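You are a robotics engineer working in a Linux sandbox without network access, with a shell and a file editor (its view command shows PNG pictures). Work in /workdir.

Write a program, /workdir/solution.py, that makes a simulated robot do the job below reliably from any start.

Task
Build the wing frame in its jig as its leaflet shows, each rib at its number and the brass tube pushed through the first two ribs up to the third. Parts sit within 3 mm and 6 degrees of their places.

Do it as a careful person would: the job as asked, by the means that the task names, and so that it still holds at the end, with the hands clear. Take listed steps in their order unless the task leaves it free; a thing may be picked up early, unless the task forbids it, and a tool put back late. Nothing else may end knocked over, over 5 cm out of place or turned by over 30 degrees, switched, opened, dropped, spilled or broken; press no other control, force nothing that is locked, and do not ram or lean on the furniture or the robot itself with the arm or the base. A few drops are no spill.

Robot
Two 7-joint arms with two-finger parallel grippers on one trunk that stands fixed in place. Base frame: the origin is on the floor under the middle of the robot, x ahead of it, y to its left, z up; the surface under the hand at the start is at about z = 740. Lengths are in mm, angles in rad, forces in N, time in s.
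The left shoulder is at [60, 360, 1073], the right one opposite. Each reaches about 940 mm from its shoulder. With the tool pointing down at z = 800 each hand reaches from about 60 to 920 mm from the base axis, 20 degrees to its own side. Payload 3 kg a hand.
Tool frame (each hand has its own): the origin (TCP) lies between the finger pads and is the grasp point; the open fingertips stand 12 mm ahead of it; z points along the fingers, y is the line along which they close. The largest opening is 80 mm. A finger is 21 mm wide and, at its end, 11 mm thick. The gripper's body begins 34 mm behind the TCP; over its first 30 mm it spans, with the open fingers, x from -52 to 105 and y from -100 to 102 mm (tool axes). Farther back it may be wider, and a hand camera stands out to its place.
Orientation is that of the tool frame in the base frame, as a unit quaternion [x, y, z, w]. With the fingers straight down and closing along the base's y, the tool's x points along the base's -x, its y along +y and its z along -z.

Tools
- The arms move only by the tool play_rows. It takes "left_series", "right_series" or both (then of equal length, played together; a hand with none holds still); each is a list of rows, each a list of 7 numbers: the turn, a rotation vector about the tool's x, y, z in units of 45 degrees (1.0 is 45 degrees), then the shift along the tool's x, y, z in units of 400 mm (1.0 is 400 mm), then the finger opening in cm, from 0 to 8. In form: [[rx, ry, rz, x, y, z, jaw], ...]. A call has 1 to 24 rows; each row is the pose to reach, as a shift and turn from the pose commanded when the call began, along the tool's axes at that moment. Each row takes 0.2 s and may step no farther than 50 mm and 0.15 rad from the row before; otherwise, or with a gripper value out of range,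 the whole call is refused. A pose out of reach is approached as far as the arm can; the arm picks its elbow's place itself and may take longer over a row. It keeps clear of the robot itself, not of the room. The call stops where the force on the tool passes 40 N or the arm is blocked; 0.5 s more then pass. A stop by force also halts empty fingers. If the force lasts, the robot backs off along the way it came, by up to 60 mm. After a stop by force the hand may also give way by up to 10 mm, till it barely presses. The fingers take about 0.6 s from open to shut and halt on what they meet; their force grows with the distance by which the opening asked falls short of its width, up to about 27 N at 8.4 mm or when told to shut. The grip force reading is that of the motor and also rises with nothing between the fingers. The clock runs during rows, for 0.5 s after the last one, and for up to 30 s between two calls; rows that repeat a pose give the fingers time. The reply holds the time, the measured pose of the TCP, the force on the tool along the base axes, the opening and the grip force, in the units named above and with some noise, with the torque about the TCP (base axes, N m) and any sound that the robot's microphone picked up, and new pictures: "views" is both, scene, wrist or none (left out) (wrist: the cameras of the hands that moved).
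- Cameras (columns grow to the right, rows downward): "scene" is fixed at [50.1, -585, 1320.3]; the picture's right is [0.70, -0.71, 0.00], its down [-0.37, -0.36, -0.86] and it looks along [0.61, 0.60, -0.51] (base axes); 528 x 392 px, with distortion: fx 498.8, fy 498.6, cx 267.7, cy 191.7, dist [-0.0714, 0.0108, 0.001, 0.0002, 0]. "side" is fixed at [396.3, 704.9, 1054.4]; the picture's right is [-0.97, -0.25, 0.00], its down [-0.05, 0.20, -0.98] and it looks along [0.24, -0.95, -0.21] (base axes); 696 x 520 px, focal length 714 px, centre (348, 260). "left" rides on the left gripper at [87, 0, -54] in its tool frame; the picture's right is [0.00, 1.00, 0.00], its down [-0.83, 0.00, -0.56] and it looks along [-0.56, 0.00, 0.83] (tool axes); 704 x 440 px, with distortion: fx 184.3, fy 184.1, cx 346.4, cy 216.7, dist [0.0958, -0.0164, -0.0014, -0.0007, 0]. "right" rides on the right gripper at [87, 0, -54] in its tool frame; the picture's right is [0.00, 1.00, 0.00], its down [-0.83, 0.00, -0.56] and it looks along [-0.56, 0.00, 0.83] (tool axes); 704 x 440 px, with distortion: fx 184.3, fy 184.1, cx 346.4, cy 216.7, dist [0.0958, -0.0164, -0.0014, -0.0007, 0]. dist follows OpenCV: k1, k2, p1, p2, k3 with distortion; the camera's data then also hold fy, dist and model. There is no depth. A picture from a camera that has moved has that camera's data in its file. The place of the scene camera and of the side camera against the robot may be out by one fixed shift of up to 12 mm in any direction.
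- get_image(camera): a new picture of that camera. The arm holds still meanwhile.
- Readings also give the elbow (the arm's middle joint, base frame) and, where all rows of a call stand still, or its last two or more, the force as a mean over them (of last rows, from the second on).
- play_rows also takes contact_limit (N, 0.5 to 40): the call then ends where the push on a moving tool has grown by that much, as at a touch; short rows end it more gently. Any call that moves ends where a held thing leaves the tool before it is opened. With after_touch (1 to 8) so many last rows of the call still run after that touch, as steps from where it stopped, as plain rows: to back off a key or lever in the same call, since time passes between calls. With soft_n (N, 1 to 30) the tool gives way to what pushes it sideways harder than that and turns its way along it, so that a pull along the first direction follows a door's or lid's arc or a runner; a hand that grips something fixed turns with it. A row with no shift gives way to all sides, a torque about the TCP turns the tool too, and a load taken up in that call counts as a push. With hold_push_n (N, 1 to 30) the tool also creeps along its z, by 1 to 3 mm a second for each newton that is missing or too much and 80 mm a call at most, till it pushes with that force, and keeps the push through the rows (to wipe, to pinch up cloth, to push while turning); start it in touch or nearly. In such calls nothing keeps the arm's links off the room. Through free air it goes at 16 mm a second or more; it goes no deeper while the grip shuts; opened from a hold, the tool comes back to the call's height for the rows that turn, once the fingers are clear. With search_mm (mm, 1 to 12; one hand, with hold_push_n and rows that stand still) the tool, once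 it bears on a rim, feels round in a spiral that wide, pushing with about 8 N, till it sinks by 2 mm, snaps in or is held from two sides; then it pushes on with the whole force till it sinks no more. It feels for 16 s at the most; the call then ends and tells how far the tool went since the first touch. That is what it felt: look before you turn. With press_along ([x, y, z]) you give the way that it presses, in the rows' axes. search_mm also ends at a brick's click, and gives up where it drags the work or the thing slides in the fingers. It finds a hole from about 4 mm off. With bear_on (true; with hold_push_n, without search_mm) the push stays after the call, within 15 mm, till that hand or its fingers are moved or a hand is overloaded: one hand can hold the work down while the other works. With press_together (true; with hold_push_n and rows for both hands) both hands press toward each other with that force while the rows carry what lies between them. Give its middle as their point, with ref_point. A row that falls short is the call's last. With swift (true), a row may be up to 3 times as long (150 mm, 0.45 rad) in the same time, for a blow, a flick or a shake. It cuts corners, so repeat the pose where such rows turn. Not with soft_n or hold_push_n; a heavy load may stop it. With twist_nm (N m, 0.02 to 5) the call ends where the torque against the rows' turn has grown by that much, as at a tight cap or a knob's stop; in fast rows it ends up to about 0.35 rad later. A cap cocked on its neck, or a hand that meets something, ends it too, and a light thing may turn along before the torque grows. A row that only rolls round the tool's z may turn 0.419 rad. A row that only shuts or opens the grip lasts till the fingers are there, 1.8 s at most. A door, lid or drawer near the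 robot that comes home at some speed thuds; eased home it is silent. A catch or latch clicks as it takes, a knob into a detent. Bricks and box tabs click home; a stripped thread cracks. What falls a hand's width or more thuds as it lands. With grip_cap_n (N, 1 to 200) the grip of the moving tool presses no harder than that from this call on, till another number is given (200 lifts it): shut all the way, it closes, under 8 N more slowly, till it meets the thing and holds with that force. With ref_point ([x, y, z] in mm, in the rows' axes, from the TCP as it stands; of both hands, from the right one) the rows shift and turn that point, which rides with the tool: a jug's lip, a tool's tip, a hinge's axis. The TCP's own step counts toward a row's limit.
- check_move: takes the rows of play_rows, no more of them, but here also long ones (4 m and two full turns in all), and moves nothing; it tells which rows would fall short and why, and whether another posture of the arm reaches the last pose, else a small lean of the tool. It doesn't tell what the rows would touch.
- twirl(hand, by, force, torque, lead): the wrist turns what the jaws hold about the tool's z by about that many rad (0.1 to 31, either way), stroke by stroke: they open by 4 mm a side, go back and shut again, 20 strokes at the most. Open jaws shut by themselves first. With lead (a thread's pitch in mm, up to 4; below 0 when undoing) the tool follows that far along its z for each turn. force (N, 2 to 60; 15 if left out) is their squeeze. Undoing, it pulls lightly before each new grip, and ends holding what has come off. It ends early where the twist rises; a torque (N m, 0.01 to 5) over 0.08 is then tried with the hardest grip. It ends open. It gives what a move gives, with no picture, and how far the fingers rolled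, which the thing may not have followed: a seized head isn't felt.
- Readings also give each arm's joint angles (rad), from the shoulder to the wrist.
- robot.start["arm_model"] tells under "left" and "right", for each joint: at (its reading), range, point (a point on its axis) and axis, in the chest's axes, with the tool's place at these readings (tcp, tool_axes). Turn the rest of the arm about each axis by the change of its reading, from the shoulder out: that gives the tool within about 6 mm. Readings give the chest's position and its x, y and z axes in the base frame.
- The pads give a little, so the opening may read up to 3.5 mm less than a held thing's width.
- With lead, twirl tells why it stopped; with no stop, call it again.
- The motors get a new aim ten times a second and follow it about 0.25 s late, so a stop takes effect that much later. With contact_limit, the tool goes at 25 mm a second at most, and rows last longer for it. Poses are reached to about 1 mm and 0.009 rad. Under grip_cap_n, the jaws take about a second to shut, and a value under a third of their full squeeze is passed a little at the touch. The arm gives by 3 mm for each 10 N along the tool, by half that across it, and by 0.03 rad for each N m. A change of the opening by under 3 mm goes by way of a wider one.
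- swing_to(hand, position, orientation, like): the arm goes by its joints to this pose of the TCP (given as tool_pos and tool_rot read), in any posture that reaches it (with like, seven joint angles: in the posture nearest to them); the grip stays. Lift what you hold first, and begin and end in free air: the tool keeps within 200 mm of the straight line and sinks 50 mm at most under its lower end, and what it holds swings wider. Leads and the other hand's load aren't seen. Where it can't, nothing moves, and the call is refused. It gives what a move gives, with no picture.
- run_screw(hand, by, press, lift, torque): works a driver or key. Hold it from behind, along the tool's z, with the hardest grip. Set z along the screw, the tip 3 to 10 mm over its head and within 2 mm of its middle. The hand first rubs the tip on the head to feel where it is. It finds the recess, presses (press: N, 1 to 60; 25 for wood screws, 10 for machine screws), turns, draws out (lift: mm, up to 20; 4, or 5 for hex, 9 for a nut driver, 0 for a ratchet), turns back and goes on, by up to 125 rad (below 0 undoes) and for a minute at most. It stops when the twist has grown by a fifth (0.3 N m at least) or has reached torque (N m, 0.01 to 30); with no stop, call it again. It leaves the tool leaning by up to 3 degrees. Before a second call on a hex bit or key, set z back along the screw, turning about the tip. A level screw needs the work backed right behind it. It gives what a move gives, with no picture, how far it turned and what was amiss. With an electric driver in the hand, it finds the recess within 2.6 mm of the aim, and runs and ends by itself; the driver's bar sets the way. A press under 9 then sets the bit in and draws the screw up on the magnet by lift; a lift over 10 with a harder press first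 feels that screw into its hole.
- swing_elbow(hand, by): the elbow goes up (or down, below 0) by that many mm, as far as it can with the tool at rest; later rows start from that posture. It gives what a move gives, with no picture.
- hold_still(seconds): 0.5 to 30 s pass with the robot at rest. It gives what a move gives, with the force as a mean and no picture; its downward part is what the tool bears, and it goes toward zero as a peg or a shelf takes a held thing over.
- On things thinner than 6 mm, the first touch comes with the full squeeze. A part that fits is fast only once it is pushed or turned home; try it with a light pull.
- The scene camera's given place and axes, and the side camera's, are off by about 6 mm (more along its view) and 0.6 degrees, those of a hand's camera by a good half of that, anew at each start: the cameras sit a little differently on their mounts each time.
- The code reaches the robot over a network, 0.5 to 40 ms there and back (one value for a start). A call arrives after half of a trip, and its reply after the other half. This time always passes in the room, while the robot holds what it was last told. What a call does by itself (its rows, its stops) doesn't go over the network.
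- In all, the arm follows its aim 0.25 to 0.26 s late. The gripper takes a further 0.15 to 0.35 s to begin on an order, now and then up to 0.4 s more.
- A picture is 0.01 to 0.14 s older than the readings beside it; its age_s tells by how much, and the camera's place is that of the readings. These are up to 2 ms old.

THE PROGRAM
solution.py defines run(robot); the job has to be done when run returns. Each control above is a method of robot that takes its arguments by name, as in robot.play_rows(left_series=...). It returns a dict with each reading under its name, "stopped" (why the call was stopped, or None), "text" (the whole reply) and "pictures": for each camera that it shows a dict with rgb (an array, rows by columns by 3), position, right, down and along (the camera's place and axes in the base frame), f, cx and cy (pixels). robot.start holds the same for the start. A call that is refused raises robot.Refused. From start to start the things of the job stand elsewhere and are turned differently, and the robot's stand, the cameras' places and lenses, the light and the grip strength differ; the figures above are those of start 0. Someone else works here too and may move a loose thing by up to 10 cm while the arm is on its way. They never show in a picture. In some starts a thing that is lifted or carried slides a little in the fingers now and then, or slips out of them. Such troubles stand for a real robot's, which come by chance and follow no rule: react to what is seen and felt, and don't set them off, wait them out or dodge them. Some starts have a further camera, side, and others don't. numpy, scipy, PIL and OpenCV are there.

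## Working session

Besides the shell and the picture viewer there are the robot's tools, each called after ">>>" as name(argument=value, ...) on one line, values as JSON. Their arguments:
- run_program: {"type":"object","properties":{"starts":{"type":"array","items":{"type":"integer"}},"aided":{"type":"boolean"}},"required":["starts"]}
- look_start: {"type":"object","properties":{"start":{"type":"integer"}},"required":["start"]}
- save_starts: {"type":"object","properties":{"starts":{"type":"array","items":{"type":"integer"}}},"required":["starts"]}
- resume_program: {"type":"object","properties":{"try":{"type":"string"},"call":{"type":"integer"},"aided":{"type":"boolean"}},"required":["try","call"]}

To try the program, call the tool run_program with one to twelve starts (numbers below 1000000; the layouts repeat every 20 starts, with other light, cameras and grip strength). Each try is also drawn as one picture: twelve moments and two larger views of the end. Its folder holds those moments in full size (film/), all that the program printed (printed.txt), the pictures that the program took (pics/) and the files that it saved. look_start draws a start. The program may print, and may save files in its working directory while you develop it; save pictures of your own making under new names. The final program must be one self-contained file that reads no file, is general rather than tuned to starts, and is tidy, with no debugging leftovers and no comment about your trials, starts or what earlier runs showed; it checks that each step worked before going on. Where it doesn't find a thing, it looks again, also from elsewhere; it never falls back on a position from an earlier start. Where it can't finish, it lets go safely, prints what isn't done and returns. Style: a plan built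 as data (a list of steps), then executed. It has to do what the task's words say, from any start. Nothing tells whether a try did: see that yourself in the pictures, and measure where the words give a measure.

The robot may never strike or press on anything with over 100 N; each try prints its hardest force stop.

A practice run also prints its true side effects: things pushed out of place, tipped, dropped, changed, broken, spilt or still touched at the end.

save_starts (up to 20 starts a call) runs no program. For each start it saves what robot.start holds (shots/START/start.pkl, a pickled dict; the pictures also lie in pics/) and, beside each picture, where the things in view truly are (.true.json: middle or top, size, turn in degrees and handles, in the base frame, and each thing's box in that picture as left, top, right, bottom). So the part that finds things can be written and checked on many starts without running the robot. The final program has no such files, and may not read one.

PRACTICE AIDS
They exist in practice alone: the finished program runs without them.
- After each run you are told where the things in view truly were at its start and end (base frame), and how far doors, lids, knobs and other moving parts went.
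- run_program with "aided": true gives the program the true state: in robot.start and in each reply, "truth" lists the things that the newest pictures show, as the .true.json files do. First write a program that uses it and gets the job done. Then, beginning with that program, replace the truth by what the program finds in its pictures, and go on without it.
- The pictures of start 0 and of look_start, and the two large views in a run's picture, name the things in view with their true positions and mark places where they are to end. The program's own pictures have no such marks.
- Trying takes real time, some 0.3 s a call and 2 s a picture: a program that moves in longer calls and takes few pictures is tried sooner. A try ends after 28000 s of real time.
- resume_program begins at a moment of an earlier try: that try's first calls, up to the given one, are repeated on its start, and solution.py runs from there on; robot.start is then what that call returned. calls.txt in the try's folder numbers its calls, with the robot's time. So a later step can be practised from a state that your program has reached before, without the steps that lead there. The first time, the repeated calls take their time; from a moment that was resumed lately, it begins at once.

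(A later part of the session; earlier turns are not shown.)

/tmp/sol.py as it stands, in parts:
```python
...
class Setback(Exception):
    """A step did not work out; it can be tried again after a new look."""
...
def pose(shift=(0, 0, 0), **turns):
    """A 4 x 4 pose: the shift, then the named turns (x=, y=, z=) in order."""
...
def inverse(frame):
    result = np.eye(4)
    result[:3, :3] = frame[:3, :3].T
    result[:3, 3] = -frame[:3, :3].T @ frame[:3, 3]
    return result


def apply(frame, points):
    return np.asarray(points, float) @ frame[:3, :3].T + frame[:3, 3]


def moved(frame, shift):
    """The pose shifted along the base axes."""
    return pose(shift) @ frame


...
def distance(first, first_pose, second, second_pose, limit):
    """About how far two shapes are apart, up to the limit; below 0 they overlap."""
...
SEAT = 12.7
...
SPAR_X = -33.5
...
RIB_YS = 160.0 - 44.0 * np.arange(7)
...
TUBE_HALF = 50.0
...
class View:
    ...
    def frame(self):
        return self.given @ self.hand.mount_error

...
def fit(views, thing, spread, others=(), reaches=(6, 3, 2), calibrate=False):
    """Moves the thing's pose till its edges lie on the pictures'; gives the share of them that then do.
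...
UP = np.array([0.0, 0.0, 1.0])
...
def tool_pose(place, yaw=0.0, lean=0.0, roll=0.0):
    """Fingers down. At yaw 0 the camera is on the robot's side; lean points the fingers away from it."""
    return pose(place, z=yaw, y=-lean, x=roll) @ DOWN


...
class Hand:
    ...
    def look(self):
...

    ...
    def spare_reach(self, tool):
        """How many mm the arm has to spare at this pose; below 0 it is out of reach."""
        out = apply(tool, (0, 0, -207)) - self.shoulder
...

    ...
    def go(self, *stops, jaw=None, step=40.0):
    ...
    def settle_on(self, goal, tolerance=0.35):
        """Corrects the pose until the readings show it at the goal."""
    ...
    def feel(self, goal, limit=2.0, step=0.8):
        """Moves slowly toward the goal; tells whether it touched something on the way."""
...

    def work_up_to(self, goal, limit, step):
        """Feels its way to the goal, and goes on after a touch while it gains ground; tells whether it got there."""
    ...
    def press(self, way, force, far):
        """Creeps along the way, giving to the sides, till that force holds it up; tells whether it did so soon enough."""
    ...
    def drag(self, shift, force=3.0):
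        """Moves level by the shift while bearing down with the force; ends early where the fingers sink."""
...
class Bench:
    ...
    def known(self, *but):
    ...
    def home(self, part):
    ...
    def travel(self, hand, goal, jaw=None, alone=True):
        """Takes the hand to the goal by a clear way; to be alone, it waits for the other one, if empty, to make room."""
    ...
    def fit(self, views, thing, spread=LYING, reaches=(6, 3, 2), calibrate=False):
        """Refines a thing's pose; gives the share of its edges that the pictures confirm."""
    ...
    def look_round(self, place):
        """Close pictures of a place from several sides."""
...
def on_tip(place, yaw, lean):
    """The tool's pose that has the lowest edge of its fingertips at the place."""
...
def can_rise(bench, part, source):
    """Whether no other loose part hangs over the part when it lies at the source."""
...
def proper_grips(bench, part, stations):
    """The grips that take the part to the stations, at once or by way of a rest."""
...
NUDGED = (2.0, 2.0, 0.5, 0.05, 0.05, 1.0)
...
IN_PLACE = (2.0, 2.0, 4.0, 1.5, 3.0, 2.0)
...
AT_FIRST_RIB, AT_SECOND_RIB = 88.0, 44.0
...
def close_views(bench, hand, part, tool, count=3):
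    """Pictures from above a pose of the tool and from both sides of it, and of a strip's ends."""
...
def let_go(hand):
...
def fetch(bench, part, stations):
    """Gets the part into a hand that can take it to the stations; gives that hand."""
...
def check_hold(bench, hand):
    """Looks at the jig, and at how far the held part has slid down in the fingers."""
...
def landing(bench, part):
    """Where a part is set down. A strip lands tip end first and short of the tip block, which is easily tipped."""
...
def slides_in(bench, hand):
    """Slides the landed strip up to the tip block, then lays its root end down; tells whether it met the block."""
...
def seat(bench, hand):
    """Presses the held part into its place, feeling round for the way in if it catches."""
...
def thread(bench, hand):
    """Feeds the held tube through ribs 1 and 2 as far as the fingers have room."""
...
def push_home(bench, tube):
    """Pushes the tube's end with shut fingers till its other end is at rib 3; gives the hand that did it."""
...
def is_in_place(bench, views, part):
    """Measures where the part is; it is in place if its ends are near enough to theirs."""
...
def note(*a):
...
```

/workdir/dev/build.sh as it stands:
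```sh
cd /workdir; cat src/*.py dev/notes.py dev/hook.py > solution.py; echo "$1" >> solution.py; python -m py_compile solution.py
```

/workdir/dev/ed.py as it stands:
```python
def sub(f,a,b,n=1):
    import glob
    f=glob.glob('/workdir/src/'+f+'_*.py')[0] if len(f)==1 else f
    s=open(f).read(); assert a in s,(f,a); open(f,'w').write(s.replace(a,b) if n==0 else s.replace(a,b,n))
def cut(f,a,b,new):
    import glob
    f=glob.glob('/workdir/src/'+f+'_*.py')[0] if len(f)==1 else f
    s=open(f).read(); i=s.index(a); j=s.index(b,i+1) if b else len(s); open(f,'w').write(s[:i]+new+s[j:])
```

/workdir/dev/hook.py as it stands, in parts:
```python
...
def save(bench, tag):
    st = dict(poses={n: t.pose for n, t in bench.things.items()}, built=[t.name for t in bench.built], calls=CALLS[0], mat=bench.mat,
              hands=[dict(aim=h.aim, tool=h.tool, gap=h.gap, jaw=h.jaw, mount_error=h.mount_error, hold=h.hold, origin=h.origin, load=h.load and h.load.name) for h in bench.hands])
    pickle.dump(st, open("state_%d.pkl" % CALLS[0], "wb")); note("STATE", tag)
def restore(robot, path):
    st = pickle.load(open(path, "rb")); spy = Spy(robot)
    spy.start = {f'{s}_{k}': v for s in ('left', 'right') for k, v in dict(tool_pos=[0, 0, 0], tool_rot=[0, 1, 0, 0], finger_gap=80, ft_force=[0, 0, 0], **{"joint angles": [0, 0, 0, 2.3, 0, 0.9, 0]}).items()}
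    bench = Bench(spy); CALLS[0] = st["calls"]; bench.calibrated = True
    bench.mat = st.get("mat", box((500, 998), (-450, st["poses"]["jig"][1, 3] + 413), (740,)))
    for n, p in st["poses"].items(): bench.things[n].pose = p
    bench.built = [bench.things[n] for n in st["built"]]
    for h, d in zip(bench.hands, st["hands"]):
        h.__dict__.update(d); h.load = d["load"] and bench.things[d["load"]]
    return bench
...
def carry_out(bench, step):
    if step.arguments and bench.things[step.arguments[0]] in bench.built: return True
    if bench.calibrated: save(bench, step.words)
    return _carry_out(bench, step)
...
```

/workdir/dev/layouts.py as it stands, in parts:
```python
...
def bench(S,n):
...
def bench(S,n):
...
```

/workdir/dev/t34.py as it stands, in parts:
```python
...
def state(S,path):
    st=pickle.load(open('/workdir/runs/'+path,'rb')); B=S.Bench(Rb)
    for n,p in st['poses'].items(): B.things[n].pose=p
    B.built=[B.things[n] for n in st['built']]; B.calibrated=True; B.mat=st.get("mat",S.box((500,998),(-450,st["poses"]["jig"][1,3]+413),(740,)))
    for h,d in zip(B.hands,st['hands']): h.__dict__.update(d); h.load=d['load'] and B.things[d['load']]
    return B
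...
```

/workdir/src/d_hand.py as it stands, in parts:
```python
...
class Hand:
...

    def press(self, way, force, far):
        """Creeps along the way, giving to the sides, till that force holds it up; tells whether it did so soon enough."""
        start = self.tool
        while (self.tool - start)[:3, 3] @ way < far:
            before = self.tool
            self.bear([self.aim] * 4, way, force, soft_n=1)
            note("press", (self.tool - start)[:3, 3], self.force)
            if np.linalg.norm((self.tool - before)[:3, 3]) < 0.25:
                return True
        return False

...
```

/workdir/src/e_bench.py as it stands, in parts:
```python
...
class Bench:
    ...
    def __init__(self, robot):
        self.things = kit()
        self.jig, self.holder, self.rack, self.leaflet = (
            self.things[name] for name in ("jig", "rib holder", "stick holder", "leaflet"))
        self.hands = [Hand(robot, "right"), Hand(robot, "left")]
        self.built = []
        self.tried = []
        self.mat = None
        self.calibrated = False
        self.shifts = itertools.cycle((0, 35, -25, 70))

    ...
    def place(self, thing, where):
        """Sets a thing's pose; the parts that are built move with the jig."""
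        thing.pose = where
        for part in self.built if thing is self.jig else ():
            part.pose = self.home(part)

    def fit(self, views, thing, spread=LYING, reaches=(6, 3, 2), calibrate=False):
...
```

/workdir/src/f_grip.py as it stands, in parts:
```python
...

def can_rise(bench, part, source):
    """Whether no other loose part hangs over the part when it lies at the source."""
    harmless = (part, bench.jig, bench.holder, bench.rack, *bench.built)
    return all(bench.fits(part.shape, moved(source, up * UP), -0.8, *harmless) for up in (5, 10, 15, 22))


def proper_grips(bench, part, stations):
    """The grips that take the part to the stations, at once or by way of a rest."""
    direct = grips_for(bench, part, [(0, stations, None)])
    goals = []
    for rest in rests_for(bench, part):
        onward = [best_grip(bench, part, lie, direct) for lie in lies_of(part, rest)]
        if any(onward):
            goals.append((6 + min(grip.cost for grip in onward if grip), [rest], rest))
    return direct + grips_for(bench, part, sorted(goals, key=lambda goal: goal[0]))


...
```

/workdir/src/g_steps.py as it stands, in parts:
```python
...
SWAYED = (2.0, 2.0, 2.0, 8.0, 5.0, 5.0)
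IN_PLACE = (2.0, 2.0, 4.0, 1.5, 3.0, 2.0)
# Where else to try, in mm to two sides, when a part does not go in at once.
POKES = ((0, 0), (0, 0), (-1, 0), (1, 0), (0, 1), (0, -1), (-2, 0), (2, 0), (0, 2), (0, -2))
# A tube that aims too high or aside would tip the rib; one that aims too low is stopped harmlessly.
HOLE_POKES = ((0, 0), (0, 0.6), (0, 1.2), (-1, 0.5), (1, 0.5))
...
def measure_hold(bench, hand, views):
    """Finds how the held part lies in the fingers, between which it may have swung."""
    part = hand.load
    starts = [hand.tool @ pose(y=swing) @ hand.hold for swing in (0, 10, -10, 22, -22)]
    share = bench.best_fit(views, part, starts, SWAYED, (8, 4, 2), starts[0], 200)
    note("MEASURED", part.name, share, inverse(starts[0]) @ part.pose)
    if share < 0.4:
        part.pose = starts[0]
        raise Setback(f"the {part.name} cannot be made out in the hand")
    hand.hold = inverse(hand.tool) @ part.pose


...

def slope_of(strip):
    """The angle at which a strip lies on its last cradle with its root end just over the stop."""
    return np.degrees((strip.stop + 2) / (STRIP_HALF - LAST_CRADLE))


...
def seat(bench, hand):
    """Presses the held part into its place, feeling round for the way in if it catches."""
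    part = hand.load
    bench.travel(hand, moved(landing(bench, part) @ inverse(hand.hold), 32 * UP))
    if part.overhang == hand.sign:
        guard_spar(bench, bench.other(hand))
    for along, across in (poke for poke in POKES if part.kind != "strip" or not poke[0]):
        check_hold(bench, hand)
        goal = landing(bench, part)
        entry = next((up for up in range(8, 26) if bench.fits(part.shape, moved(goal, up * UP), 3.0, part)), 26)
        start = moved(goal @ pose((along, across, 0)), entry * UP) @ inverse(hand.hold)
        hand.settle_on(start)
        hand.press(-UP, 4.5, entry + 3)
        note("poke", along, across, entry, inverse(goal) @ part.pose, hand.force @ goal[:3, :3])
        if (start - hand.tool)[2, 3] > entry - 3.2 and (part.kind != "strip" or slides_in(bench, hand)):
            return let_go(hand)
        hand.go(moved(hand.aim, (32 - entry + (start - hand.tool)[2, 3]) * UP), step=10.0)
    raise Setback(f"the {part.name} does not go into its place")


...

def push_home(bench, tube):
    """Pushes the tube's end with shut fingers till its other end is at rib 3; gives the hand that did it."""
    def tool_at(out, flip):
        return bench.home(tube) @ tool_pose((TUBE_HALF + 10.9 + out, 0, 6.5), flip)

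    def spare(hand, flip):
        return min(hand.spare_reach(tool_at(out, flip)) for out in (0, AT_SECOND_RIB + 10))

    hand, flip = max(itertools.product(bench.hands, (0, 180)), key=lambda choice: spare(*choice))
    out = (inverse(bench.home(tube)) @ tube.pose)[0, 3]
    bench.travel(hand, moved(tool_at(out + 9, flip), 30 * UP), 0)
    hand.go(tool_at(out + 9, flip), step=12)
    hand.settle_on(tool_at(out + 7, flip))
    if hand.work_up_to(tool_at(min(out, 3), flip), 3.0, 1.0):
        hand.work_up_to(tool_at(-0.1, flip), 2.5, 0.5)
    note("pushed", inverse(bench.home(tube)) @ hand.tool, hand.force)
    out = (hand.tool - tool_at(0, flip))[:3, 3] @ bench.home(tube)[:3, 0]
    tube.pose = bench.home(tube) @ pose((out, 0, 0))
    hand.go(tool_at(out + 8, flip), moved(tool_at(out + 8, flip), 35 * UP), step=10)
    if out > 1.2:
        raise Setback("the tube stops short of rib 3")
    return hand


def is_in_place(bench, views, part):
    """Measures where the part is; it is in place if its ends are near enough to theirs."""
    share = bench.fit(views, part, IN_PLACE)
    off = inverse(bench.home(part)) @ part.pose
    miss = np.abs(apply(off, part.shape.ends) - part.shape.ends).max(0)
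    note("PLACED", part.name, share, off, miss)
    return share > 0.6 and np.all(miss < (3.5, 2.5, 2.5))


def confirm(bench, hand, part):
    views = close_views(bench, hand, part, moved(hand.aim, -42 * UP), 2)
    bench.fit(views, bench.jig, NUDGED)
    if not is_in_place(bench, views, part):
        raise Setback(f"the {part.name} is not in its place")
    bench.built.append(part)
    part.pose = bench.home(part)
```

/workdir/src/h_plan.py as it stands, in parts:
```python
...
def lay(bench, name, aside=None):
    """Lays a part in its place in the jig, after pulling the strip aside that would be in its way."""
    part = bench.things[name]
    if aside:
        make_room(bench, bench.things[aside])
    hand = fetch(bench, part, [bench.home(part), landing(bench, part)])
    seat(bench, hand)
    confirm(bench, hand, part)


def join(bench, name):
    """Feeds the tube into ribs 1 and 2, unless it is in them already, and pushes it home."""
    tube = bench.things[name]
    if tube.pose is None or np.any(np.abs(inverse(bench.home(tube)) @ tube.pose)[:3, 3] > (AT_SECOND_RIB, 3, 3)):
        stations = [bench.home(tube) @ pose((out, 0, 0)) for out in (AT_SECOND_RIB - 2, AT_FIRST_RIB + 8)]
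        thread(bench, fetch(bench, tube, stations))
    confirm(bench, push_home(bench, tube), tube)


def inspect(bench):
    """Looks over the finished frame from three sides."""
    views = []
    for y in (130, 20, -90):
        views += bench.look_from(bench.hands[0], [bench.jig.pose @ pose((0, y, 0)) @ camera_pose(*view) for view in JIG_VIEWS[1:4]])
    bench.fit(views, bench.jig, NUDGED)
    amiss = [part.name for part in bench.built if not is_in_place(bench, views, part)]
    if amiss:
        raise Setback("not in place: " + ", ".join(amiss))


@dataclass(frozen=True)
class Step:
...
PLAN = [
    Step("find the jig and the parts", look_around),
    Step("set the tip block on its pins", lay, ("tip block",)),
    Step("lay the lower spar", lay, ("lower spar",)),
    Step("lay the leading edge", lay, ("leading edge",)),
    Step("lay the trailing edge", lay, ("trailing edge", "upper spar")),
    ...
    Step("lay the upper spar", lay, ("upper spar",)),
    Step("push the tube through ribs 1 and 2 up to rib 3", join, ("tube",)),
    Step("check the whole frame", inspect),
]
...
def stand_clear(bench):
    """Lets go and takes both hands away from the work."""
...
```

```bash
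cd /workdir/dev; cp -r ../src ../src_044; cat > e4.py <<'EOF'
from ed import *
# press may end at the first resistance
sub('d','''    def press(self, way, force, far):
        """Creeps along the way, giving to the sides, till that force holds it up; tells whether it did so soon enough."""
''','''    def press(self, way, force, far, enough=np.inf):
        """Creeps along the way, giving to the sides, till that force holds it up; tells whether it did so soon enough.

        It also ends as soon as it feels a resistance of more than enough.
        """
''')
sub('d','''            if np.linalg.norm((self.tool - before)[:3, 3]) < 0.25:
''','''            if np.linalg.norm((self.tool - before)[:3, 3]) < 0.25 or -self.force @ way > enough:
''')
sub('g','''        hand.press(-UP, 4.5, entry + 3)
        note("poke", along, across, entry, inverse(goal) @ part.pose, hand.force @ goal[:3, :3])
        if (start - hand.tool)[2, 3] > entry - 3.2 and (part.kind != "strip" or slides_in(bench, hand)):
            return let_go(hand)
        hand.go(moved(hand.aim, (32 - entry + (start - hand.tool)[2, 3]) * UP), step=10.0)
''','''        hand.press(-UP, 3.0, entry + 3, enough=1.2)
        if part.kind != "rib" or not ON_SPAR[0] < height() < ON_SPAR[1]:
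            hand.press(-UP, 4.5, height() + 3)
        note("poke", along, across, entry, inverse(goal) @ part.pose, hand.force @ goal[:3, :3])
        if height() < 3.2 and (part.kind != "strip" or slides_in(bench, hand)):
            return let_go(hand)
        hand.go(moved(hand.aim, (32 - height()) * UP), step=10.0)
''')
sub('g','''    part = hand.load
    bench.travel(hand, moved(landing(bench, part) @ inverse(hand.hold), 32 * UP))
''','''    def height():
        return (hand.tool - goal @ inverse(hand.hold))[2, 3]

    part, goal = hand.load, landing(bench, hand.load)
    bench.travel(hand, moved(goal @ inverse(hand.hold), 32 * UP))
''')
sub('g','''        start = moved(goal @ pose((along, across, 0)), entry * UP) @ inverse(hand.hold)
        hand.settle_on(start)
''','''        hand.settle_on(moved(goal @ pose((along, across, 0)), entry * UP) @ inverse(hand.hold))
''')
sub('g','''POKES = ((0, 0), (0, 0), (-1, 0), (1, 0), (0, 1), (0, -1), (-2, 0), (2, 0), (0, 2), (0, -2))
''','''POKES = ((0, 0), (-0.7, 0), (0, 0), (0.7, 0), (0, 1), (0, -1), (-1.6, 0), (1.6, 0), (0, 2), (0, -2))
# A rib that stops between these heights bears on the lower spar's edge; more force would roll the spar over.
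ON_SPAR = (4.2, 6.3)
''')
sub('g','''IN_PLACE = (2.0, 2.0, 4.0, 1.5, 3.0, 2.0)
''','''IN_PLACE = (2.0, 2.0, 4.0, 1.5, 3.0, 2.0)
THREADED = (3.0, 0.5, 0.2, 0.05, 0.2, 0.5)
''')
sub('g','''def slope_of(strip):''','''def right_spar(bench):
    """Wipes across the lower spar with shut fingers, which rolls it back if it has turned on edge."""
    hand = bench.hands[0]
    start = bench.jig.pose @ on_tip((SPAR_X - 4, RIB_YS[1:3].mean(), SEAT + 6), 90, 0)
    bench.travel(hand, moved(start, 35 * UP), 0)
    hand.settle_on(moved(start, 9 * UP))
    touched = hand.feel(moved(start, -2 * UP), 2.0, 1.0)
    note("wipe", touched, (hand.tool - start)[:3, 3], hand.force)
    if touched and (hand.tool - start)[2, 3] < 4:
        hand.drag(10 * bench.jig.pose[:3, 0], 4.0)
    note("wiped", (hand.tool - start)[:3, 3], hand.force)
    hand.go(moved(hand.aim, 35 * UP), step=10.0)


def slope_of(strip):''')
cut('g','def push_home(bench, tube):',None,'''def push_home(bench, tube):
    """Pushes the tube's end with shut fingers till its other end is at rib 3; gives the hand that did it."""
    def tool_at(out, flip):
        return bench.home(tube) @ tool_pose((TUBE_HALF + 10.9 + out, 0, 6.5), flip)

    def spare(hand, flip):
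        return min(hand.spare_reach(tool_at(out, flip)) for out in (0, AT_SECOND_RIB + 10))

    hand, flip = max(itertools.product(bench.hands, (0, 180)), key=lambda choice: spare(*choice))
    out = (inverse(bench.home(tube)) @ tube.pose)[0, 3]
    bench.travel(hand, moved(tool_at(out + 9, flip), 30 * UP), 0)
    hand.go(tool_at(out + 9, flip), step=12)
    hand.settle_on(tool_at(out + 7, flip))
    if hand.work_up_to(tool_at(min(out, 3), flip), 3.0, 1.0):
        hand.work_up_to(tool_at(-0.1, flip), 2.5, 0.5)
    note("pushed", inverse(bench.home(tube)) @ hand.tool, hand.force)
    out = (hand.tool - tool_at(0, flip))[:3, 3] @ bench.home(tube)[:3, 0]
    bench.build_in(tube, tube.home @ pose((out, 0, 0)))
    hand.go(tool_at(out + 8, flip), moved(tool_at(out + 8, flip), 35 * UP), step=10)
    if out > 1.2:
        raise Setback("the tube stops short of rib 3")
    return hand


def is_at(bench, views, part, place):
    """Measures where the part is; tells whether its ends are near enough to theirs at this place in the jig."""
    seen = replace(part)
    share = fit(views, seen, THREADED if part.kind == "tube" else IN_PLACE, bench.known(part))
    off = inverse(bench.jig.pose @ place) @ seen.pose
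    miss = np.abs(apply(off, part.shape.ends) - part.shape.ends).max(0)
    note("PLACED", part.name, share, off, miss)
    if part not in bench.built:
        part.pose = seen.pose
    return share > 0.6 and np.all(miss < (3.5, 2.5, 2.5))


def confirm(bench, hand, part, place):
    """Looks whether the part that the hand has just left is at this place in the jig; if so, it counts as built."""
    views = close_views(bench, hand, part, moved(hand.aim, -42 * UP), 2)
    bench.fit(views, bench.jig, NUDGED)
    if not is_at(bench, views, part, place):
        raise Setback(f"the {part.name} is not in its place")
    bench.build_in(part, place)
''')
sub('e','''        self.built = []
''','''        # The parts that are in the jig, with their poses in its frame.
        self.built = {}
''')
sub('e','''        for part in self.built if thing is self.jig else ():
            part.pose = self.home(part)
''','''        for part, place in self.built.items() if thing is self.jig else ():
            part.pose = where @ place

    def build_in(self, part, place):
        self.built[part], part.pose = place, self.jig.pose @ place
''')
cut('h','''    seat(bench, hand)
    confirm''','def inspect(','''    seat(bench, hand)
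    try:
        confirm(bench, hand, part, part.home)
    except Setback:
        if part.kind == "rib":
            right_spar(bench)
        raise


def feed(bench, name):
    """Feeds the tube into ribs 1 and 2 as far as the fingers can take it."""
    tube = bench.things[name]
    stations = [bench.home(tube) @ pose((out, 0, 0)) for out in (AT_SECOND_RIB - 2, AT_FIRST_RIB + 8)]
    hand = fetch(bench, tube, stations)
    thread(bench, hand)
    bench.build_in(tube, tube.home @ pose(((inverse(bench.home(tube)) @ tube.pose)[0, 3], 0, 0)))
    confirm(bench, hand, tube, bench.built[tube])


def drive_home(bench, name):
    tube = bench.things[name]
    confirm(bench, push_home(bench, tube), tube, tube.home)


''')
sub('h','not is_in_place(bench, views, part)]','not is_at(bench, views, part, part.home)]')
sub('h','''    Step("push the tube through ribs 1 and 2 up to rib 3", join, ("tube",)),
''','''    Step("feed the tube through ribs 1 and 2", feed, ("tube",)),
    Step("push the tube up to rib 3", drive_home, ("tube",)),
''')
EOF
PYTHONPATH=. python e4.py; cd ..; sed -n '/^def lay/,/^@dataclass/p' src/h_plan.py
```

```text
def lay(bench, name, aside=None):
    """Lays a part in its place in the jig, after pulling the strip aside that would be in its way."""
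    part = bench.things[name]
    if aside:
        make_room(bench, bench.things[aside])
    hand = fetch(bench, part, [bench.home(part), landing(bench, part)])
    seat(bench, hand)
    try:
        confirm(bench, hand, part, part.home)
    except Setback:
        if part.kind == "rib":
            right_spar(bench)
        raise


def feed(bench, name):
    """Feeds the tube into ribs 1 and 2 as far as the fingers can take it."""
    tube = bench.things[name]
    stations = [bench.home(tube) @ pose((out, 0, 0)) for out in (AT_SECOND_RIB - 2, AT_FIRST_RIB + 8)]
    hand = fetch(bench, tube, stations)
    thread(bench, hand)
    bench.build_in(tube, tube.home @ pose(((inverse(bench.home(tube)) @ tube.pose)[0, 3], 0, 0)))
    confirm(bench, hand, tube, bench.built[tube])


def drive_home(bench, name):
    tube = bench.things[name]
    confirm(bench, push_home(bench, tube), tube, tube.home)


def inspect(bench):
    """Looks over the finished frame from three sides."""
    views = []
    for y in (130, 20, -90):
        views += bench.look_from(bench.hands[0], [bench.jig.pose @ pose((0, y, 0)) @ camera_pose(*view) for view in JIG_VIEWS[1:4]])
    bench.fit(views, bench.jig, NUDGED)
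    amiss = [part.name for part in bench.built if not is_at(bench, views, part, part.home)]
    if amiss:
        raise Setback("not in place: " + ", ".join(amiss))


@dataclass(frozen=True)
```

```bash
cd /workdir/dev; cat > e5.py <<'EOF'
from ed import *
cut('f','def can_rise(','def proper_grips(','''def can_rise(bench, part, source):
    """Whether no other part hangs over the part when it lies at the source; built ones may stand close beside it."""
    return all(distance(part.shape, moved(source, up * UP), other.shape, other.pose, 1) > (-2.2 if other in bench.built else -0.8)
               for other in bench.known(part) if other.kind != "fixture" for up in (5, 10, 15, 22))


''')
sub('g','''    out = (inverse(bench.home(tube)) @ tube.pose)[0, 3]
    bench.travel(hand, moved(tool_at(out + 9, flip), 30 * UP), 0)
    hand.go(tool_at(out + 9, flip), step=12)
    hand.settle_on(tool_at(out + 7, flip))
    if hand.work_up_to(tool_at(min(out, 3), flip), 3.0, 1.0):
''','''    bench.travel(hand, moved(tool_at(AT_SECOND_RIB + 7, flip), 30 * UP), 0)
    hand.go(tool_at(AT_SECOND_RIB + 7, flip), step=12)
    hand.settle_on(tool_at(AT_SECOND_RIB + 5, flip))
    if hand.work_up_to(tool_at(3, flip), 3.0, 1.0):
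''')
sub('g','for out in (0, AT_SECOND_RIB + 10))','for out in (0, AT_SECOND_RIB + 7))')
cut('g','def confirm(',None,'''def confirm(bench, hand, part, place):
    """Looks whether the part, which the hand may just have left, is at this place in the jig; if so, it counts as built."""
    views = close_views(bench, hand, part, moved(hand.aim, -42 * UP), 2) if hand else bench.look_round(part.middle)
    bench.fit(views, bench.jig, NUDGED)
    if not is_at(bench, views, part, place):
        raise Setback(f"the {part.name} is not in its place")
    bench.build_in(part, place)
''')
cut('h','def feed(','def drive_home(','''def feed(bench, name):
    """Feeds the tube into ribs 1 and 2 as far as the fingers can take it, unless it is in them already."""
    tube, hand = bench.things[name], None
    if tube.pose is None or np.any(np.abs(inverse(bench.home(tube)) @ tube.pose)[:3, 3] > (AT_SECOND_RIB + 3, 6, 9)):
        hand = fetch(bench, tube, [bench.home(tube) @ pose((out, 0, 0)) for out in (AT_SECOND_RIB - 2, AT_FIRST_RIB + 8)])
        thread(bench, hand)
    place = tube.home @ pose(((inverse(bench.home(tube)) @ tube.pose)[0, 3], 0, 0))
    tube.pose = bench.jig.pose @ place
    confirm(bench, hand, tube, place)


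''')
sub('/workdir/dev/hook.py','built=[t.name for t in bench.built], calls','built=[t.name for t in bench.built], places=list(bench.built.values()), calls')
sub('/workdir/dev/hook.py','bench.built = [bench.things[n] for n in st["built"]]','bench.built = dict(zip([bench.things[n] for n in st["built"]], st.get("places") or [bench.things[n].home for n in st["built"]]))')
sub('/workdir/dev/hook.py','if step.arguments and bench.things[step.arguments[0]] in bench.built: return True','if step.action is lay and bench.things[step.arguments[0]] in bench.built: return True')
sub('/workdir/dev/t34.py',"B.built=[B.things[n] for n in st['built']]","B.built={B.things[n]:B.things[n].home for n in st['built']}")
EOF
PYTHONPATH=. python e5.py; grep -n "built" layouts.py ../src/*.py | cut -c1-170
cat > x8.py <<'EOF'
def main(bench):
    """Catches rib 2 on the spar on purpose."""
    for step in (PLAN[1], PLAN[2], PLAN[5]): assert carry_out(bench, step)
    rib = bench.things["rib 2"]
    hand = fetch(bench, rib, [bench.home(rib)])
    bench.travel(hand, moved(bench.home(rib) @ inverse(hand.hold), 32 * UP)); check_hold(bench, hand)
    def trial(along, careful):
        goal = bench.home(rib); h = lambda: (hand.tool - goal @ inverse(hand.hold))[2, 3]
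        hand.settle_on(moved(goal @ pose((along, 0, 0)), 14 * UP) @ inverse(hand.hold))
        if careful: hand.press(-UP, 3.0, 17, enough=1.2)
        first = h()
        if not careful or not ON_SPAR[0] < h() < ON_SPAR[1]: hand.press(-UP, 4.5, h() + 3)
        end = h(); f = hand.force; x = (inverse(goal) @ rib.pose)[0, 3]
        hand.go(moved(hand.aim, (22 - h()) * UP), step=10.0)
        seen = replace(bench.things["rib 1"]); share = fit([hand.look()], seen, IN_PLACE, bench.known(bench.things["rib 1"]))
        note("TRIAL", careful, along, "first", first, "end", end, "x", x, f, "rib1", share, inverse(bench.home(seen)) @ seen.pose)
        return 1.1 < end < 3.2
    for careful in (True, False):
        for along in (0.7, 1.0, 1.3, 1.6, 1.9, -1.0, -1.4, 1.1, 1.4):
            if trial(along, careful) and trial(0, False): note("ROLLED", careful, along); break
        else: continue
        break
    seat(bench, hand)
    try: confirm(bench, hand, rib, rib.home); note("FINE")
    except Setback: pass
    right_spar(bench)
    bench.built.pop(rib, None)
    try: confirm(bench, None, rib, rib.home); note("RIGHTED")
    except Setback: note("STILL WRONG")
    stand_clear(bench)
EOF
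cd ..; sh dev/build.sh "$(cat dev/x8.py)"
```

```text
../src/e_bench.py:26:        self.built = {}
../src/e_bench.py:95:        """Sets a thing's pose; the parts that are built move with the jig."""
../src/e_bench.py:97:        for part, place in self.built.items() if thing is self.jig else ():
../src/e_bench.py:101:        self.built[part], part.pose = place, self.jig.pose @ place
../src/e_bench.py:163:        loose = [part for part in self.things.values() if part.kind != "fixture" and part not in self.built]
../src/f_grip.py:285:    """Whether no other part hangs over the part when it lies at the source; built ones may stand close beside it."""
../src/f_grip.py:286:    return all(distance(part.shape, moved(source, up * UP), other.shape, other.pose, 1) > (-2.2 if other in bench.built else -0.8)
../src/g_steps.py:47:    for other in bench.known(part, bench.leaflet, bench.jig, *bench.built):
../src/g_steps.py:203:            strips = [other for other in bench.known(part, *bench.built) if other.kind == "strip"
../src/g_steps.py:412:    if part not in bench.built:
../src/g_steps.py:418:    """Looks whether the part, which the hand may just have left, is at this place in the jig; if so, it counts as built."""
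../src/h_plan.py:47:    amiss = [part.name for part in bench.built if not is_at(bench, views, part, part.home)]
../src/h_plan.py:114:    print("Not done: " + "; ".join(step.words for step in undone) if undone else "The wing frame is built.")
```

>>> run_program(starts=[119,2,3,5,7,9,11,15], aided=true)

```text
start 119: the program ran to its end; ended at 650 s after 465 calls; force stops 0; side effects: none; picture: runs/046_start119/film.png
truly, at the start (base frame, mm): wing jig middle [639.0, -70.0, 763.0], turned -90.0 degrees; first rib middle [680.0, 211.0, 762.0], turned 4.0 degrees; second rib middle [776.0, 216.0, 762.0], turned 4.0 degrees; third rib middle [617.0, 203.0, 762.0], turned 4.0 degrees; fourth rib middle [713.0, 208.0, 762.0], turned 4.0 degrees; fifth rib middle [585.0, 197.0, 762.0], turned 4.0 degrees; sixth rib middle [745.0, 206.0, 762.0], turned 4.0 degrees; seventh rib middle [649.0, 197.0, 762.0], turned 4.0 degrees; spruce spar middle [786.0, -68.0, 761.0], turned -89.0 degrees; spruce spar middle [809.0, -68.0, 761.0], turned -89.0 degrees; balsa leading edge middle [832.0, -67.0, 763.0], turned -89.0 degrees; balsa trailing edge middle [859.0, -67.0, 761.0], turned -89.0 degrees; brass joiner tube middle [763.0, -68.0, 762.0], turned -89.0 degrees; balsa tip block middle [828.0, 266.0, 750.0], turned -2.0 degrees; rib holder middle [681.0, 196.0, 749.0], turned 4.0 degrees; brass nose weight middle [580.0, -370.0, 752.0], turned -90.0 degrees
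truly, at the end (base frame, mm): wing jig middle [639.0, -70.0, 763.0], turned -90.0 degrees; first rib middle [636.0, 90.0, 778.0], turned -90.0 degrees; second rib middle [634.0, 47.0, 778.0], turned -90.0 degrees; third rib middle [617.0, 203.0, 762.0], turned 4.0 degrees; fourth rib middle [713.0, 208.0, 762.0], turned 4.0 degrees; fifth rib middle [585.0, 197.0, 762.0], turned 4.0 degrees; sixth rib middle [745.0, 206.0, 762.0], turned 4.0 degrees; seventh rib middle [649.0, 197.0, 762.0], turned 4.0 degrees; spruce spar middle [786.0, -68.0, 761.0], turned -89.0 degrees; spruce spar middle [606.0, -53.0, 771.0], turned -90.0 degrees; balsa leading edge middle [832.0, -67.0, 763.0], turned -89.0 degrees; balsa trailing edge middle [859.0, -67.0, 761.0], turned -89.0 degrees; brass joiner tube middle [763.0, -68.0, 762.0], turned -89.0 degrees; balsa tip block middle [626.0, -216.0, 777.0], turned -90.0 degrees; green outer wing middle [580.0, -513.0, 763.0], turned -90.0 degrees; green wing's holder middle [580.0, -525.0, 749.0], turned -90.0 degrees
truly, parts that move: brown mailer right lid wing turns from 90 (shut) to 0 (open) degrees: 0 at the start, 0 to 0 on the way, 0 at the end; brown mailer right back ear turns from 90 (shut) to 0 (open) degrees: 0 at the start, 0 to 0 on the way, 0 at the end

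start 2: the program ran to its end; ended at 634 s after 453 calls; force stops 0; side effects: none; picture: runs/046_start2/film.png
truly, at the start (base frame, mm): wing jig middle [539.0, -220.0, 763.0], turned -90.0 degrees; first rib middle [542.0, 94.0, 762.0], turned -16.0 degrees; second rib middle [634.0, 66.0, 762.0], turned -16.0 degrees; third rib middle [479.0, 107.0, 762.0], turned -16.0 degrees; fourth rib middle [571.0, 79.0, 762.0], turned -16.0 degrees; fifth rib middle [447.0, 112.0, 762.0], turned -16.0 degrees; sixth rib middle [601.0, 67.0, 762.0], turned -16.0 degrees; seventh rib middle [508.0, 91.0, 762.0], turned -16.0 degrees; spruce spar middle [700.0, -220.0, 761.0], turned -90.0 degrees; spruce spar middle [723.0, -220.0, 761.0], turned -90.0 degrees; balsa leading edge middle [746.0, -220.0, 763.0], turned -90.0 degrees; balsa trailing edge middle [773.0, -220.0, 761.0], turned -90.0 degrees; brass joiner tube middle [677.0, -220.0, 762.0], turned -90.0 degrees; balsa tip block middle [721.0, 39.0, 750.0], turned -15.0 degrees; rib holder middle [538.0, 79.0, 749.0], turned -16.0 degrees; brass nose weight middle [480.0, -520.0, 752.0], turned -90.0 degrees
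truly, at the end (base frame, mm): wing jig middle [539.0, -220.0, 763.0], turned -90.0 degrees; first rib middle [536.0, -60.0, 778.0], turned -90.0 degrees; second rib middle [534.0, -104.0, 778.0], turned -90.0 degrees; third rib middle [479.0, 107.0, 762.0], turned -16.0 degrees; fourth rib middle [571.0, 79.0, 762.0], turned -16.0 degrees; fifth rib middle [447.0, 112.0, 762.0], turned -16.0 degrees; sixth rib middle [601.0, 67.0, 762.0], turned -16.0 degrees; seventh rib middle [508.0, 91.0, 762.0], turned -16.0 degrees; spruce spar middle [700.0, -220.0, 761.0], turned -90.0 degrees; spruce spar middle [506.0, -203.0, 771.0], turned -90.0 degrees; balsa leading edge middle [746.0, -220.0, 763.0], turned -90.0 degrees; balsa trailing edge middle [773.0, -220.0, 761.0], turned -90.0 degrees; brass joiner tube middle [677.0, -220.0, 762.0], turned -90.0 degrees; balsa tip block middle [526.0, -366.0, 777.0], turned -90.0 degrees; blue canopy middle [609.0, -595.0, 751.0], turned -90.0 degrees; yellow flight battery middle [555.0, -520.0, 752.0], turned -86.0 degrees
truly, parts that move: brown mailer tuck flap turns from 90 (shut) to 0 (open) degrees: -0 at the start, -0 to -0 on the way, -0 at the end; brown mailer lid turns from 90 (shut) to 0 (open) degrees: -0 at the start, -0 to -0 on the way, -0 at the end; brown mailer right lid wing turns from 90 (shut) to 0 (open) degrees: 0 at the start, 0 to 0 on the way, 0 at the end

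start 3: the program ran to its end; ended at 719 s after 542 calls; force stops 0; side effects: none; picture: runs/046_start3/film.png
truly, at the start (base frame, mm): wing jig middle [639.0, -120.0, 763.0], turned -90.0 degrees; first rib middle [646.0, 199.0, 762.0], turned -10.0 degrees; second rib middle [740.0, 180.0, 762.0], turned -10.0 degrees; third rib middle [582.0, 206.0, 762.0], turned -10.0 degrees; fourth rib middle [676.0, 187.0, 762.0], turned -10.0 degrees; fifth rib middle [550.0, 208.0, 762.0], turned -10.0 degrees; sixth rib middle [707.0, 177.0, 762.0], turned -10.0 degrees; seventh rib middle [612.0, 193.0, 762.0], turned -10.0 degrees; spruce spar middle [785.0, -108.0, 761.0], turned -90.0 degrees; spruce spar middle [808.0, -108.0, 761.0], turned -90.0 degrees; balsa leading edge middle [831.0, -109.0, 763.0], turned -90.0 degrees; balsa trailing edge middle [858.0, -109.0, 761.0], turned -90.0 degrees; brass joiner tube middle [762.0, -108.0, 762.0], turned -90.0 degrees; balsa tip block middle [809.0, 211.0, 750.0], turned 21.0 degrees; rib holder middle [643.0, 184.0, 749.0], turned -10.0 degrees; yellow flight battery middle [655.0, -420.0, 752.0], turned -86.0 degrees
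truly, at the end (base frame, mm): wing jig middle [639.0, -120.0, 763.0], turned -90.0 degrees; first rib middle [635.0, 40.0, 778.0], turned -90.0 degrees; second rib middle [633.0, -4.0, 778.0], turned -90.0 degrees; third rib middle [582.0, 206.0, 762.0], turned -10.0 degrees; fourth rib middle [676.0, 187.0, 762.0], turned -10.0 degrees; fifth rib middle [550.0, 208.0, 762.0], turned -10.0 degrees; sixth rib middle [707.0, 177.0, 762.0], turned -10.0 degrees; seventh rib middle [612.0, 193.0, 762.0], turned -10.0 degrees; spruce spar middle [785.0, -108.0, 761.0], turned -90.0 degrees; spruce spar middle [606.0, -104.0, 771.0], turned -90.0 degrees; balsa leading edge middle [831.0, -109.0, 763.0], turned -90.0 degrees; balsa trailing edge middle [858.0, -109.0, 761.0], turned -90.0 degrees; brass joiner tube middle [762.0, -108.0, 762.0], turned -90.0 degrees; balsa tip block middle [626.0, -266.0, 777.0], turned -90.0 degrees; green outer wing middle [580.0, -563.0, 763.0], turned -90.0 degrees; green wing's holder middle [580.0, -575.0, 749.0], turned -90.0 degrees
truly, parts that move: brown mailer right lid wing turns from 90 (shut) to 0 (open) degrees: 0 at the start, 0 to 0 on the way, 0 at the end; brown mailer right back ear turns from 90 (shut) to 0 (open) degrees: 0 at the start, 0 to 0 on the way, 0 at the end; brown mailer right outer wall turns from 90 (shut) to 0 (open) degrees: -0 at the start, -0 to -0 on the way, -0 at the end

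start 5: the program ran to its end; ended at 649 s after 447 calls; force stops 0; side effects: none; picture: runs/046_start5/film.png
truly, at the start (base frame, mm): wing jig middle [589.0, -120.0, 763.0], turned -90.0 degrees; first rib middle [618.0, 172.0, 762.0], turned -1.0 degrees; second rib middle [714.0, 168.0, 762.0], turned -1.0 degrees; third rib middle [554.0, 170.0, 762.0], turned -1.0 degrees; fourth rib middle [650.0, 166.0, 762.0], turned -1.0 degrees; fifth rib middle [522.0, 166.0, 762.0], turned -1.0 degrees; sixth rib middle [682.0, 161.0, 762.0], turned -1.0 degrees; seventh rib middle [586.0, 161.0, 762.0], turned -1.0 degrees; spruce spar middle [744.0, -133.0, 761.0], turned -88.0 degrees; spruce spar middle [767.0, -132.0, 761.0], turned -88.0 degrees; balsa leading edge middle [790.0, -132.0, 763.0], turned -88.0 degrees; balsa trailing edge middle [817.0, -130.0, 761.0], turned -88.0 degrees; brass joiner tube middle [721.0, -134.0, 762.0], turned -88.0 degrees; balsa tip block middle [788.0, 216.0, 750.0], turned -2.0 degrees; yellow flight battery middle [605.0, -420.0, 752.0], turned -86.0 degrees; brass nose weight middle [530.0, -420.0, 752.0], turned -90.0 degrees
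truly, at the end (base frame, mm): wing jig middle [589.0, -120.0, 763.0], turned -90.0 degrees; first rib middle [586.0, 40.0, 778.0], turned -90.0 degrees; second rib middle [584.0, -3.0, 778.0], turned -90.0 degrees; third rib middle [554.0, 170.0, 762.0], turned -1.0 degrees; fourth rib middle [650.0, 166.0, 762.0], turned -1.0 degrees; fifth rib middle [521.0, 166.0, 762.0], turned -1.0 degrees; sixth rib middle [681.0, 161.0, 762.0], turned -1.0 degrees; seventh rib middle [585.0, 161.0, 762.0], turned -1.0 degrees; spruce spar middle [744.0, -133.0, 761.0], turned -88.0 degrees; spruce spar middle [556.0, -103.0, 771.0], turned -90.0 degrees; balsa leading edge middle [790.0, -132.0, 763.0], turned -88.0 degrees; balsa trailing edge middle [817.0, -130.0, 761.0], turned -88.0 degrees; brass joiner tube middle [721.0, -134.0, 762.0], turned -88.0 degrees; balsa tip block middle [575.0, -266.0, 777.0], turned -90.0 degrees; green outer wing middle [530.0, -563.0, 763.0], turned -90.0 degrees; green wing's holder middle [530.0, -575.0, 749.0], turned -90.0 degrees
truly, parts that move: brown mailer right lid wing turns from 90 (shut) to 0 (open) degrees: 0 at the start, 0 to 0 on the way, 0 at the end; brown mailer lid turns from 90 (shut) to 0 (open) degrees: -0 at the start, -0 to -0 on the way, -0 at the end

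start 7: the program ran to its end; ended at 926 s after 705 calls; force stops 0; side effects: none; picture: runs/046_start7/film.png
truly, at the start (base frame, mm): wing jig middle [589.0, -170.0, 763.0], turned -90.0 degrees; first rib middle [608.0, 145.0, 762.0], turned -18.0 degrees; second rib middle [699.0, 114.0, 762.0], turned -18.0 degrees; third rib middle [546.0, 160.0, 762.0], turned -18.0 degrees; fourth rib middle [637.0, 129.0, 762.0], turned -18.0 degrees; fifth rib middle [514.0, 166.0, 762.0], turned -18.0 degrees; sixth rib middle [666.0, 116.0, 762.0], turned -18.0 degrees; seventh rib middle [574.0, 143.0, 762.0], turned -18.0 degrees; spruce spar middle [741.0, -180.0, 761.0], turned -88.0 degrees; spruce spar middle [764.0, -179.0, 761.0], turned -88.0 degrees; balsa leading edge middle [787.0, -178.0, 763.0], turned -88.0 degrees; balsa trailing edge middle [814.0, -177.0, 761.0], turned -88.0 degrees; brass joiner tube middle [718.0, -181.0, 762.0], turned -88.0 degrees; balsa tip block middle [765.0, 101.0, 750.0], turned 9.0 degrees; rib holder middle [604.0, 130.0, 749.0], turned -18.0 degrees; red spares carton middle [635.0, 363.0, 748.0], turned -95.0 degrees
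truly, at the end (base frame, mm): wing jig middle [589.0, -170.0, 763.0], turned -90.0 degrees; first rib middle [585.0, -10.0, 777.0], turned -90.0 degrees; second rib middle [584.0, -54.0, 777.0], turned -90.0 degrees; third rib middle [547.0, 160.0, 762.0], turned -18.0 degrees; fourth rib middle [638.0, 129.0, 762.0], turned -18.0 degrees; fifth rib middle [515.0, 166.0, 762.0], turned -18.0 degrees; sixth rib middle [667.0, 116.0, 762.0], turned -18.0 degrees; seventh rib middle [575.0, 143.0, 762.0], turned -18.0 degrees; spruce spar middle [741.0, -180.0, 761.0], turned -88.0 degrees; spruce spar middle [555.0, -152.0, 770.0], turned -90.0 degrees; balsa leading edge middle [787.0, -178.0, 763.0], turned -88.0 degrees; balsa trailing edge middle [814.0, -177.0, 761.0], turned -88.0 degrees; brass joiner tube middle [718.0, -181.0, 762.0], turned -88.0 degrees; balsa tip block middle [576.0, -316.0, 777.0], turned -90.0 degrees; green outer wing middle [530.0, -613.0, 763.0], turned -90.0 degrees; blue canopy middle [659.0, -545.0, 751.0], turned -90.0 degrees
truly, parts that move: brown mailer lid turns from 90 (shut) to 0 (open) degrees: -0 at the start, -0 to -0 on the way, -0 at the end; brown mailer tuck flap turns from 90 (shut) to 0 (open) degrees: -0 at the start, -0 to -0 on the way, -0 at the end

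start 9: the program ran to its end; ended at 827 s after 607 calls; force stops 0; side effects: none; picture: runs/046_start9/film.png
truly, at the start (base frame, mm): wing jig middle [589.0, -220.0, 763.0], turned -90.0 degrees; first rib middle [589.0, 89.0, 762.0], turned 15.0 degrees; second rib middle [682.0, 113.0, 762.0], turned 15.0 degrees; third rib middle [529.0, 69.0, 762.0], turned 15.0 degrees; fourth rib middle [622.0, 92.0, 762.0], turned 15.0 degrees; fifth rib middle [499.0, 56.0, 762.0], turned 15.0 degrees; sixth rib middle [654.0, 97.0, 762.0], turned 15.0 degrees; seventh rib middle [562.0, 69.0, 762.0], turned 15.0 degrees; spruce spar middle [750.0, -220.0, 761.0], turned -90.0 degrees; spruce spar middle [773.0, -220.0, 761.0], turned -90.0 degrees; balsa leading edge middle [796.0, -220.0, 763.0], turned -90.0 degrees; balsa trailing edge middle [823.0, -220.0, 761.0], turned -90.0 degrees; brass joiner tube middle [727.0, -220.0, 762.0], turned -90.0 degrees; balsa tip block middle [780.0, 89.0, 750.0], turned 21.0 degrees; brass nose weight middle [530.0, -520.0, 752.0], turned -90.0 degrees; yellow flight battery middle [605.0, -520.0, 752.0], turned -86.0 degrees
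truly, at the end (base frame, mm): wing jig middle [589.0, -220.0, 763.0], turned -90.0 degrees; first rib middle [585.0, -60.0, 778.0], turned -90.0 degrees; second rib middle [583.0, -104.0, 778.0], turned -90.0 degrees; third rib middle [529.0, 69.0, 762.0], turned 15.0 degrees; fourth rib middle [622.0, 92.0, 762.0], turned 15.0 degrees; fifth rib middle [499.0, 56.0, 762.0], turned 15.0 degrees; sixth rib middle [654.0, 97.0, 762.0], turned 15.0 degrees; seventh rib middle [562.0, 69.0, 762.0], turned 15.0 degrees; spruce spar middle [750.0, -220.0, 761.0], turned -90.0 degrees; spruce spar middle [556.0, -202.0, 771.0], turned -90.0 degrees; balsa leading edge middle [796.0, -220.0, 763.0], turned -90.0 degrees; balsa trailing edge middle [823.0, -220.0, 761.0], turned -90.0 degrees; brass joiner tube middle [727.0, -220.0, 762.0], turned -90.0 degrees; balsa tip block middle [576.0, -366.0, 777.0], turned -90.0 degrees; yellow flight battery middle [605.0, -520.0, 752.0], turned -86.0 degrees; brown mailer lid middle [584.0, 543.0, 741.0], turned to -0.0 degrees (shut 90.0, open 0.0)
truly, parts that move: brown mailer lid turns from 90 (shut) to 0 (open) degrees: -0 at the start, -0 to -0 on the way, -0 at the end; brown mailer tuck flap turns from 90 (shut) to 0 (open) degrees: -0 at the start, -0 to -0 on the way, -0 at the end; brown mailer right lid wing turns from 90 (shut) to 0 (open) degrees: 0 at the start, 0 to 0 on the way, 0 at the end

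start 11: the program ran to its end; ended at 952 s after 777 calls; force stops 0; side effects: none; picture: runs/046_start11/film.png
truly, at the start (base frame, mm): wing jig middle [589.0, -220.0, 763.0], turned -90.0 degrees; first rib middle [603.0, 102.0, 762.0], turned -21.0 degrees; second rib middle [692.0, 66.0, 762.0], turned -21.0 degrees; third rib middle [542.0, 122.0, 762.0], turned -21.0 degrees; fourth rib middle [631.0, 85.0, 762.0], turned -21.0 degrees; fifth rib middle [511.0, 130.0, 762.0], turned -21.0 degrees; sixth rib middle [660.0, 70.0, 762.0], turned -21.0 degrees; seventh rib middle [569.0, 103.0, 762.0], turned -21.0 degrees; spruce spar middle [736.0, -217.0, 761.0], turned -89.0 degrees; spruce spar middle [759.0, -216.0, 761.0], turned -89.0 degrees; balsa leading edge middle [782.0, -216.0, 763.0], turned -89.0 degrees; balsa trailing edge middle [809.0, -216.0, 761.0], turned -89.0 degrees; brass joiner tube middle [713.0, -217.0, 762.0], turned -89.0 degrees; balsa tip block middle [769.0, 108.0, 750.0], turned -17.0 degrees; yellow flight battery middle [605.0, -520.0, 752.0], turned -86.0 degrees; brass nose weight middle [530.0, -520.0, 752.0], turned -90.0 degrees
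truly, at the end (base frame, mm): wing jig middle [589.0, -220.0, 763.0], turned -90.0 degrees; first rib middle [589.0, -60.0, 779.0], turned -89.0 degrees; second rib middle [583.0, -104.0, 777.0], turned -90.0 degrees; third rib middle [542.0, 122.0, 762.0], turned -21.0 degrees; fourth rib middle [631.0, 85.0, 762.0], turned -21.0 degrees; fifth rib middle [511.0, 130.0, 762.0], turned -21.0 degrees; sixth rib middle [660.0, 70.0, 762.0], turned -21.0 degrees; seventh rib middle [569.0, 103.0, 762.0], turned -21.0 degrees; spruce spar middle [736.0, -217.0, 761.0], turned -89.0 degrees; spruce spar middle [556.0, -202.0, 770.0], turned -90.0 degrees; balsa leading edge middle [782.0, -216.0, 763.0], turned -89.0 degrees; balsa trailing edge middle [809.0, -216.0, 761.0], turned -89.0 degrees; brass joiner tube middle [713.0, -217.0, 762.0], turned -89.0 degrees; balsa tip block middle [576.0, -366.0, 777.0], turned -90.0 degrees; yellow flight battery middle [605.0, -520.0, 752.0], turned -86.0 degrees; blue canopy middle [659.0, -595.0, 751.0], turned -90.0 degrees
truly, parts that move: brown mailer lid turns from 90 (shut) to 0 (open) degrees: -0 at the start, -0 to -0 on the way, -0 at the end; brown mailer tuck flap turns from 90 (shut) to 0 (open) degrees: -0 at the start, -0 to -0 on the way, -0 at the end

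start 15: the program ran to its end; ended at 640 s after 469 calls; force stops 0; side effects: none; picture: runs/046_start15/film.png
truly, at the start (base frame, mm): wing jig middle [539.0, -120.0, 763.0], turned -90.0 degrees; first rib middle [577.0, 174.0, 762.0], turned 1.0 degrees; second rib middle [673.0, 173.0, 762.0], turned 1.0 degrees; third rib middle [513.0, 168.0, 762.0], turned 1.0 degrees; fourth rib middle [609.0, 168.0, 762.0], turned 1.0 degrees; fifth rib middle [481.0, 164.0, 762.0], turned 1.0 degrees; sixth rib middle [641.0, 165.0, 762.0], turned 1.0 degrees; seventh rib middle [545.0, 161.0, 762.0], turned 1.0 degrees; spruce spar middle [689.0, -118.0, 761.0], turned -89.0 degrees; spruce spar middle [712.0, -118.0, 761.0], turned -89.0 degrees; balsa leading edge middle [735.0, -117.0, 763.0], turned -89.0 degrees; balsa trailing edge middle [762.0, -117.0, 761.0], turned -89.0 degrees; brass joiner tube middle [666.0, -119.0, 762.0], turned -89.0 degrees; balsa tip block middle [724.0, 203.0, 750.0], turned 5.0 degrees; yellow flight battery middle [555.0, -420.0, 752.0], turned -86.0 degrees; rib holder middle [577.0, 159.0, 749.0], turned 1.0 degrees
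truly, at the end (base frame, mm): wing jig middle [539.0, -120.0, 763.0], turned -90.0 degrees; first rib middle [536.0, 40.0, 778.0], turned -90.0 degrees; second rib middle [533.0, -4.0, 778.0], turned -90.0 degrees; third rib middle [513.0, 168.0, 762.0], turned 1.0 degrees; fourth rib middle [609.0, 168.0, 762.0], turned 1.0 degrees; fifth rib middle [481.0, 164.0, 762.0], turned 1.0 degrees; sixth rib middle [641.0, 165.0, 762.0], turned 1.0 degrees; seventh rib middle [546.0, 161.0, 762.0], turned 1.0 degrees; spruce spar middle [689.0, -118.0, 761.0], turned -89.0 degrees; spruce spar middle [506.0, -102.0, 771.0], turned -90.0 degrees; balsa leading edge middle [735.0, -117.0, 763.0], turned -89.0 degrees; balsa trailing edge middle [762.0, -117.0, 761.0], turned -89.0 degrees; brass joiner tube middle [666.0, -119.0, 762.0], turned -89.0 degrees; balsa tip block middle [526.0, -266.0, 777.0], turned -90.0 degrees; grey motor pod middle [704.0, -555.0, 775.0], turned -90.0 degrees; blue fin middle [709.0, -635.0, 782.0], turned -90.0 degrees
truly, parts that move: brown mailer right lid wing turns from 90 (shut) to 0 (open) degrees: 0 at the start, 0 to 0 on the way, 0 at the end; brown mailer tuck flap turns from 90 (shut) to 0 (open) degrees: -0 at the start, -0 to -0 on the way, -0 at the end
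```

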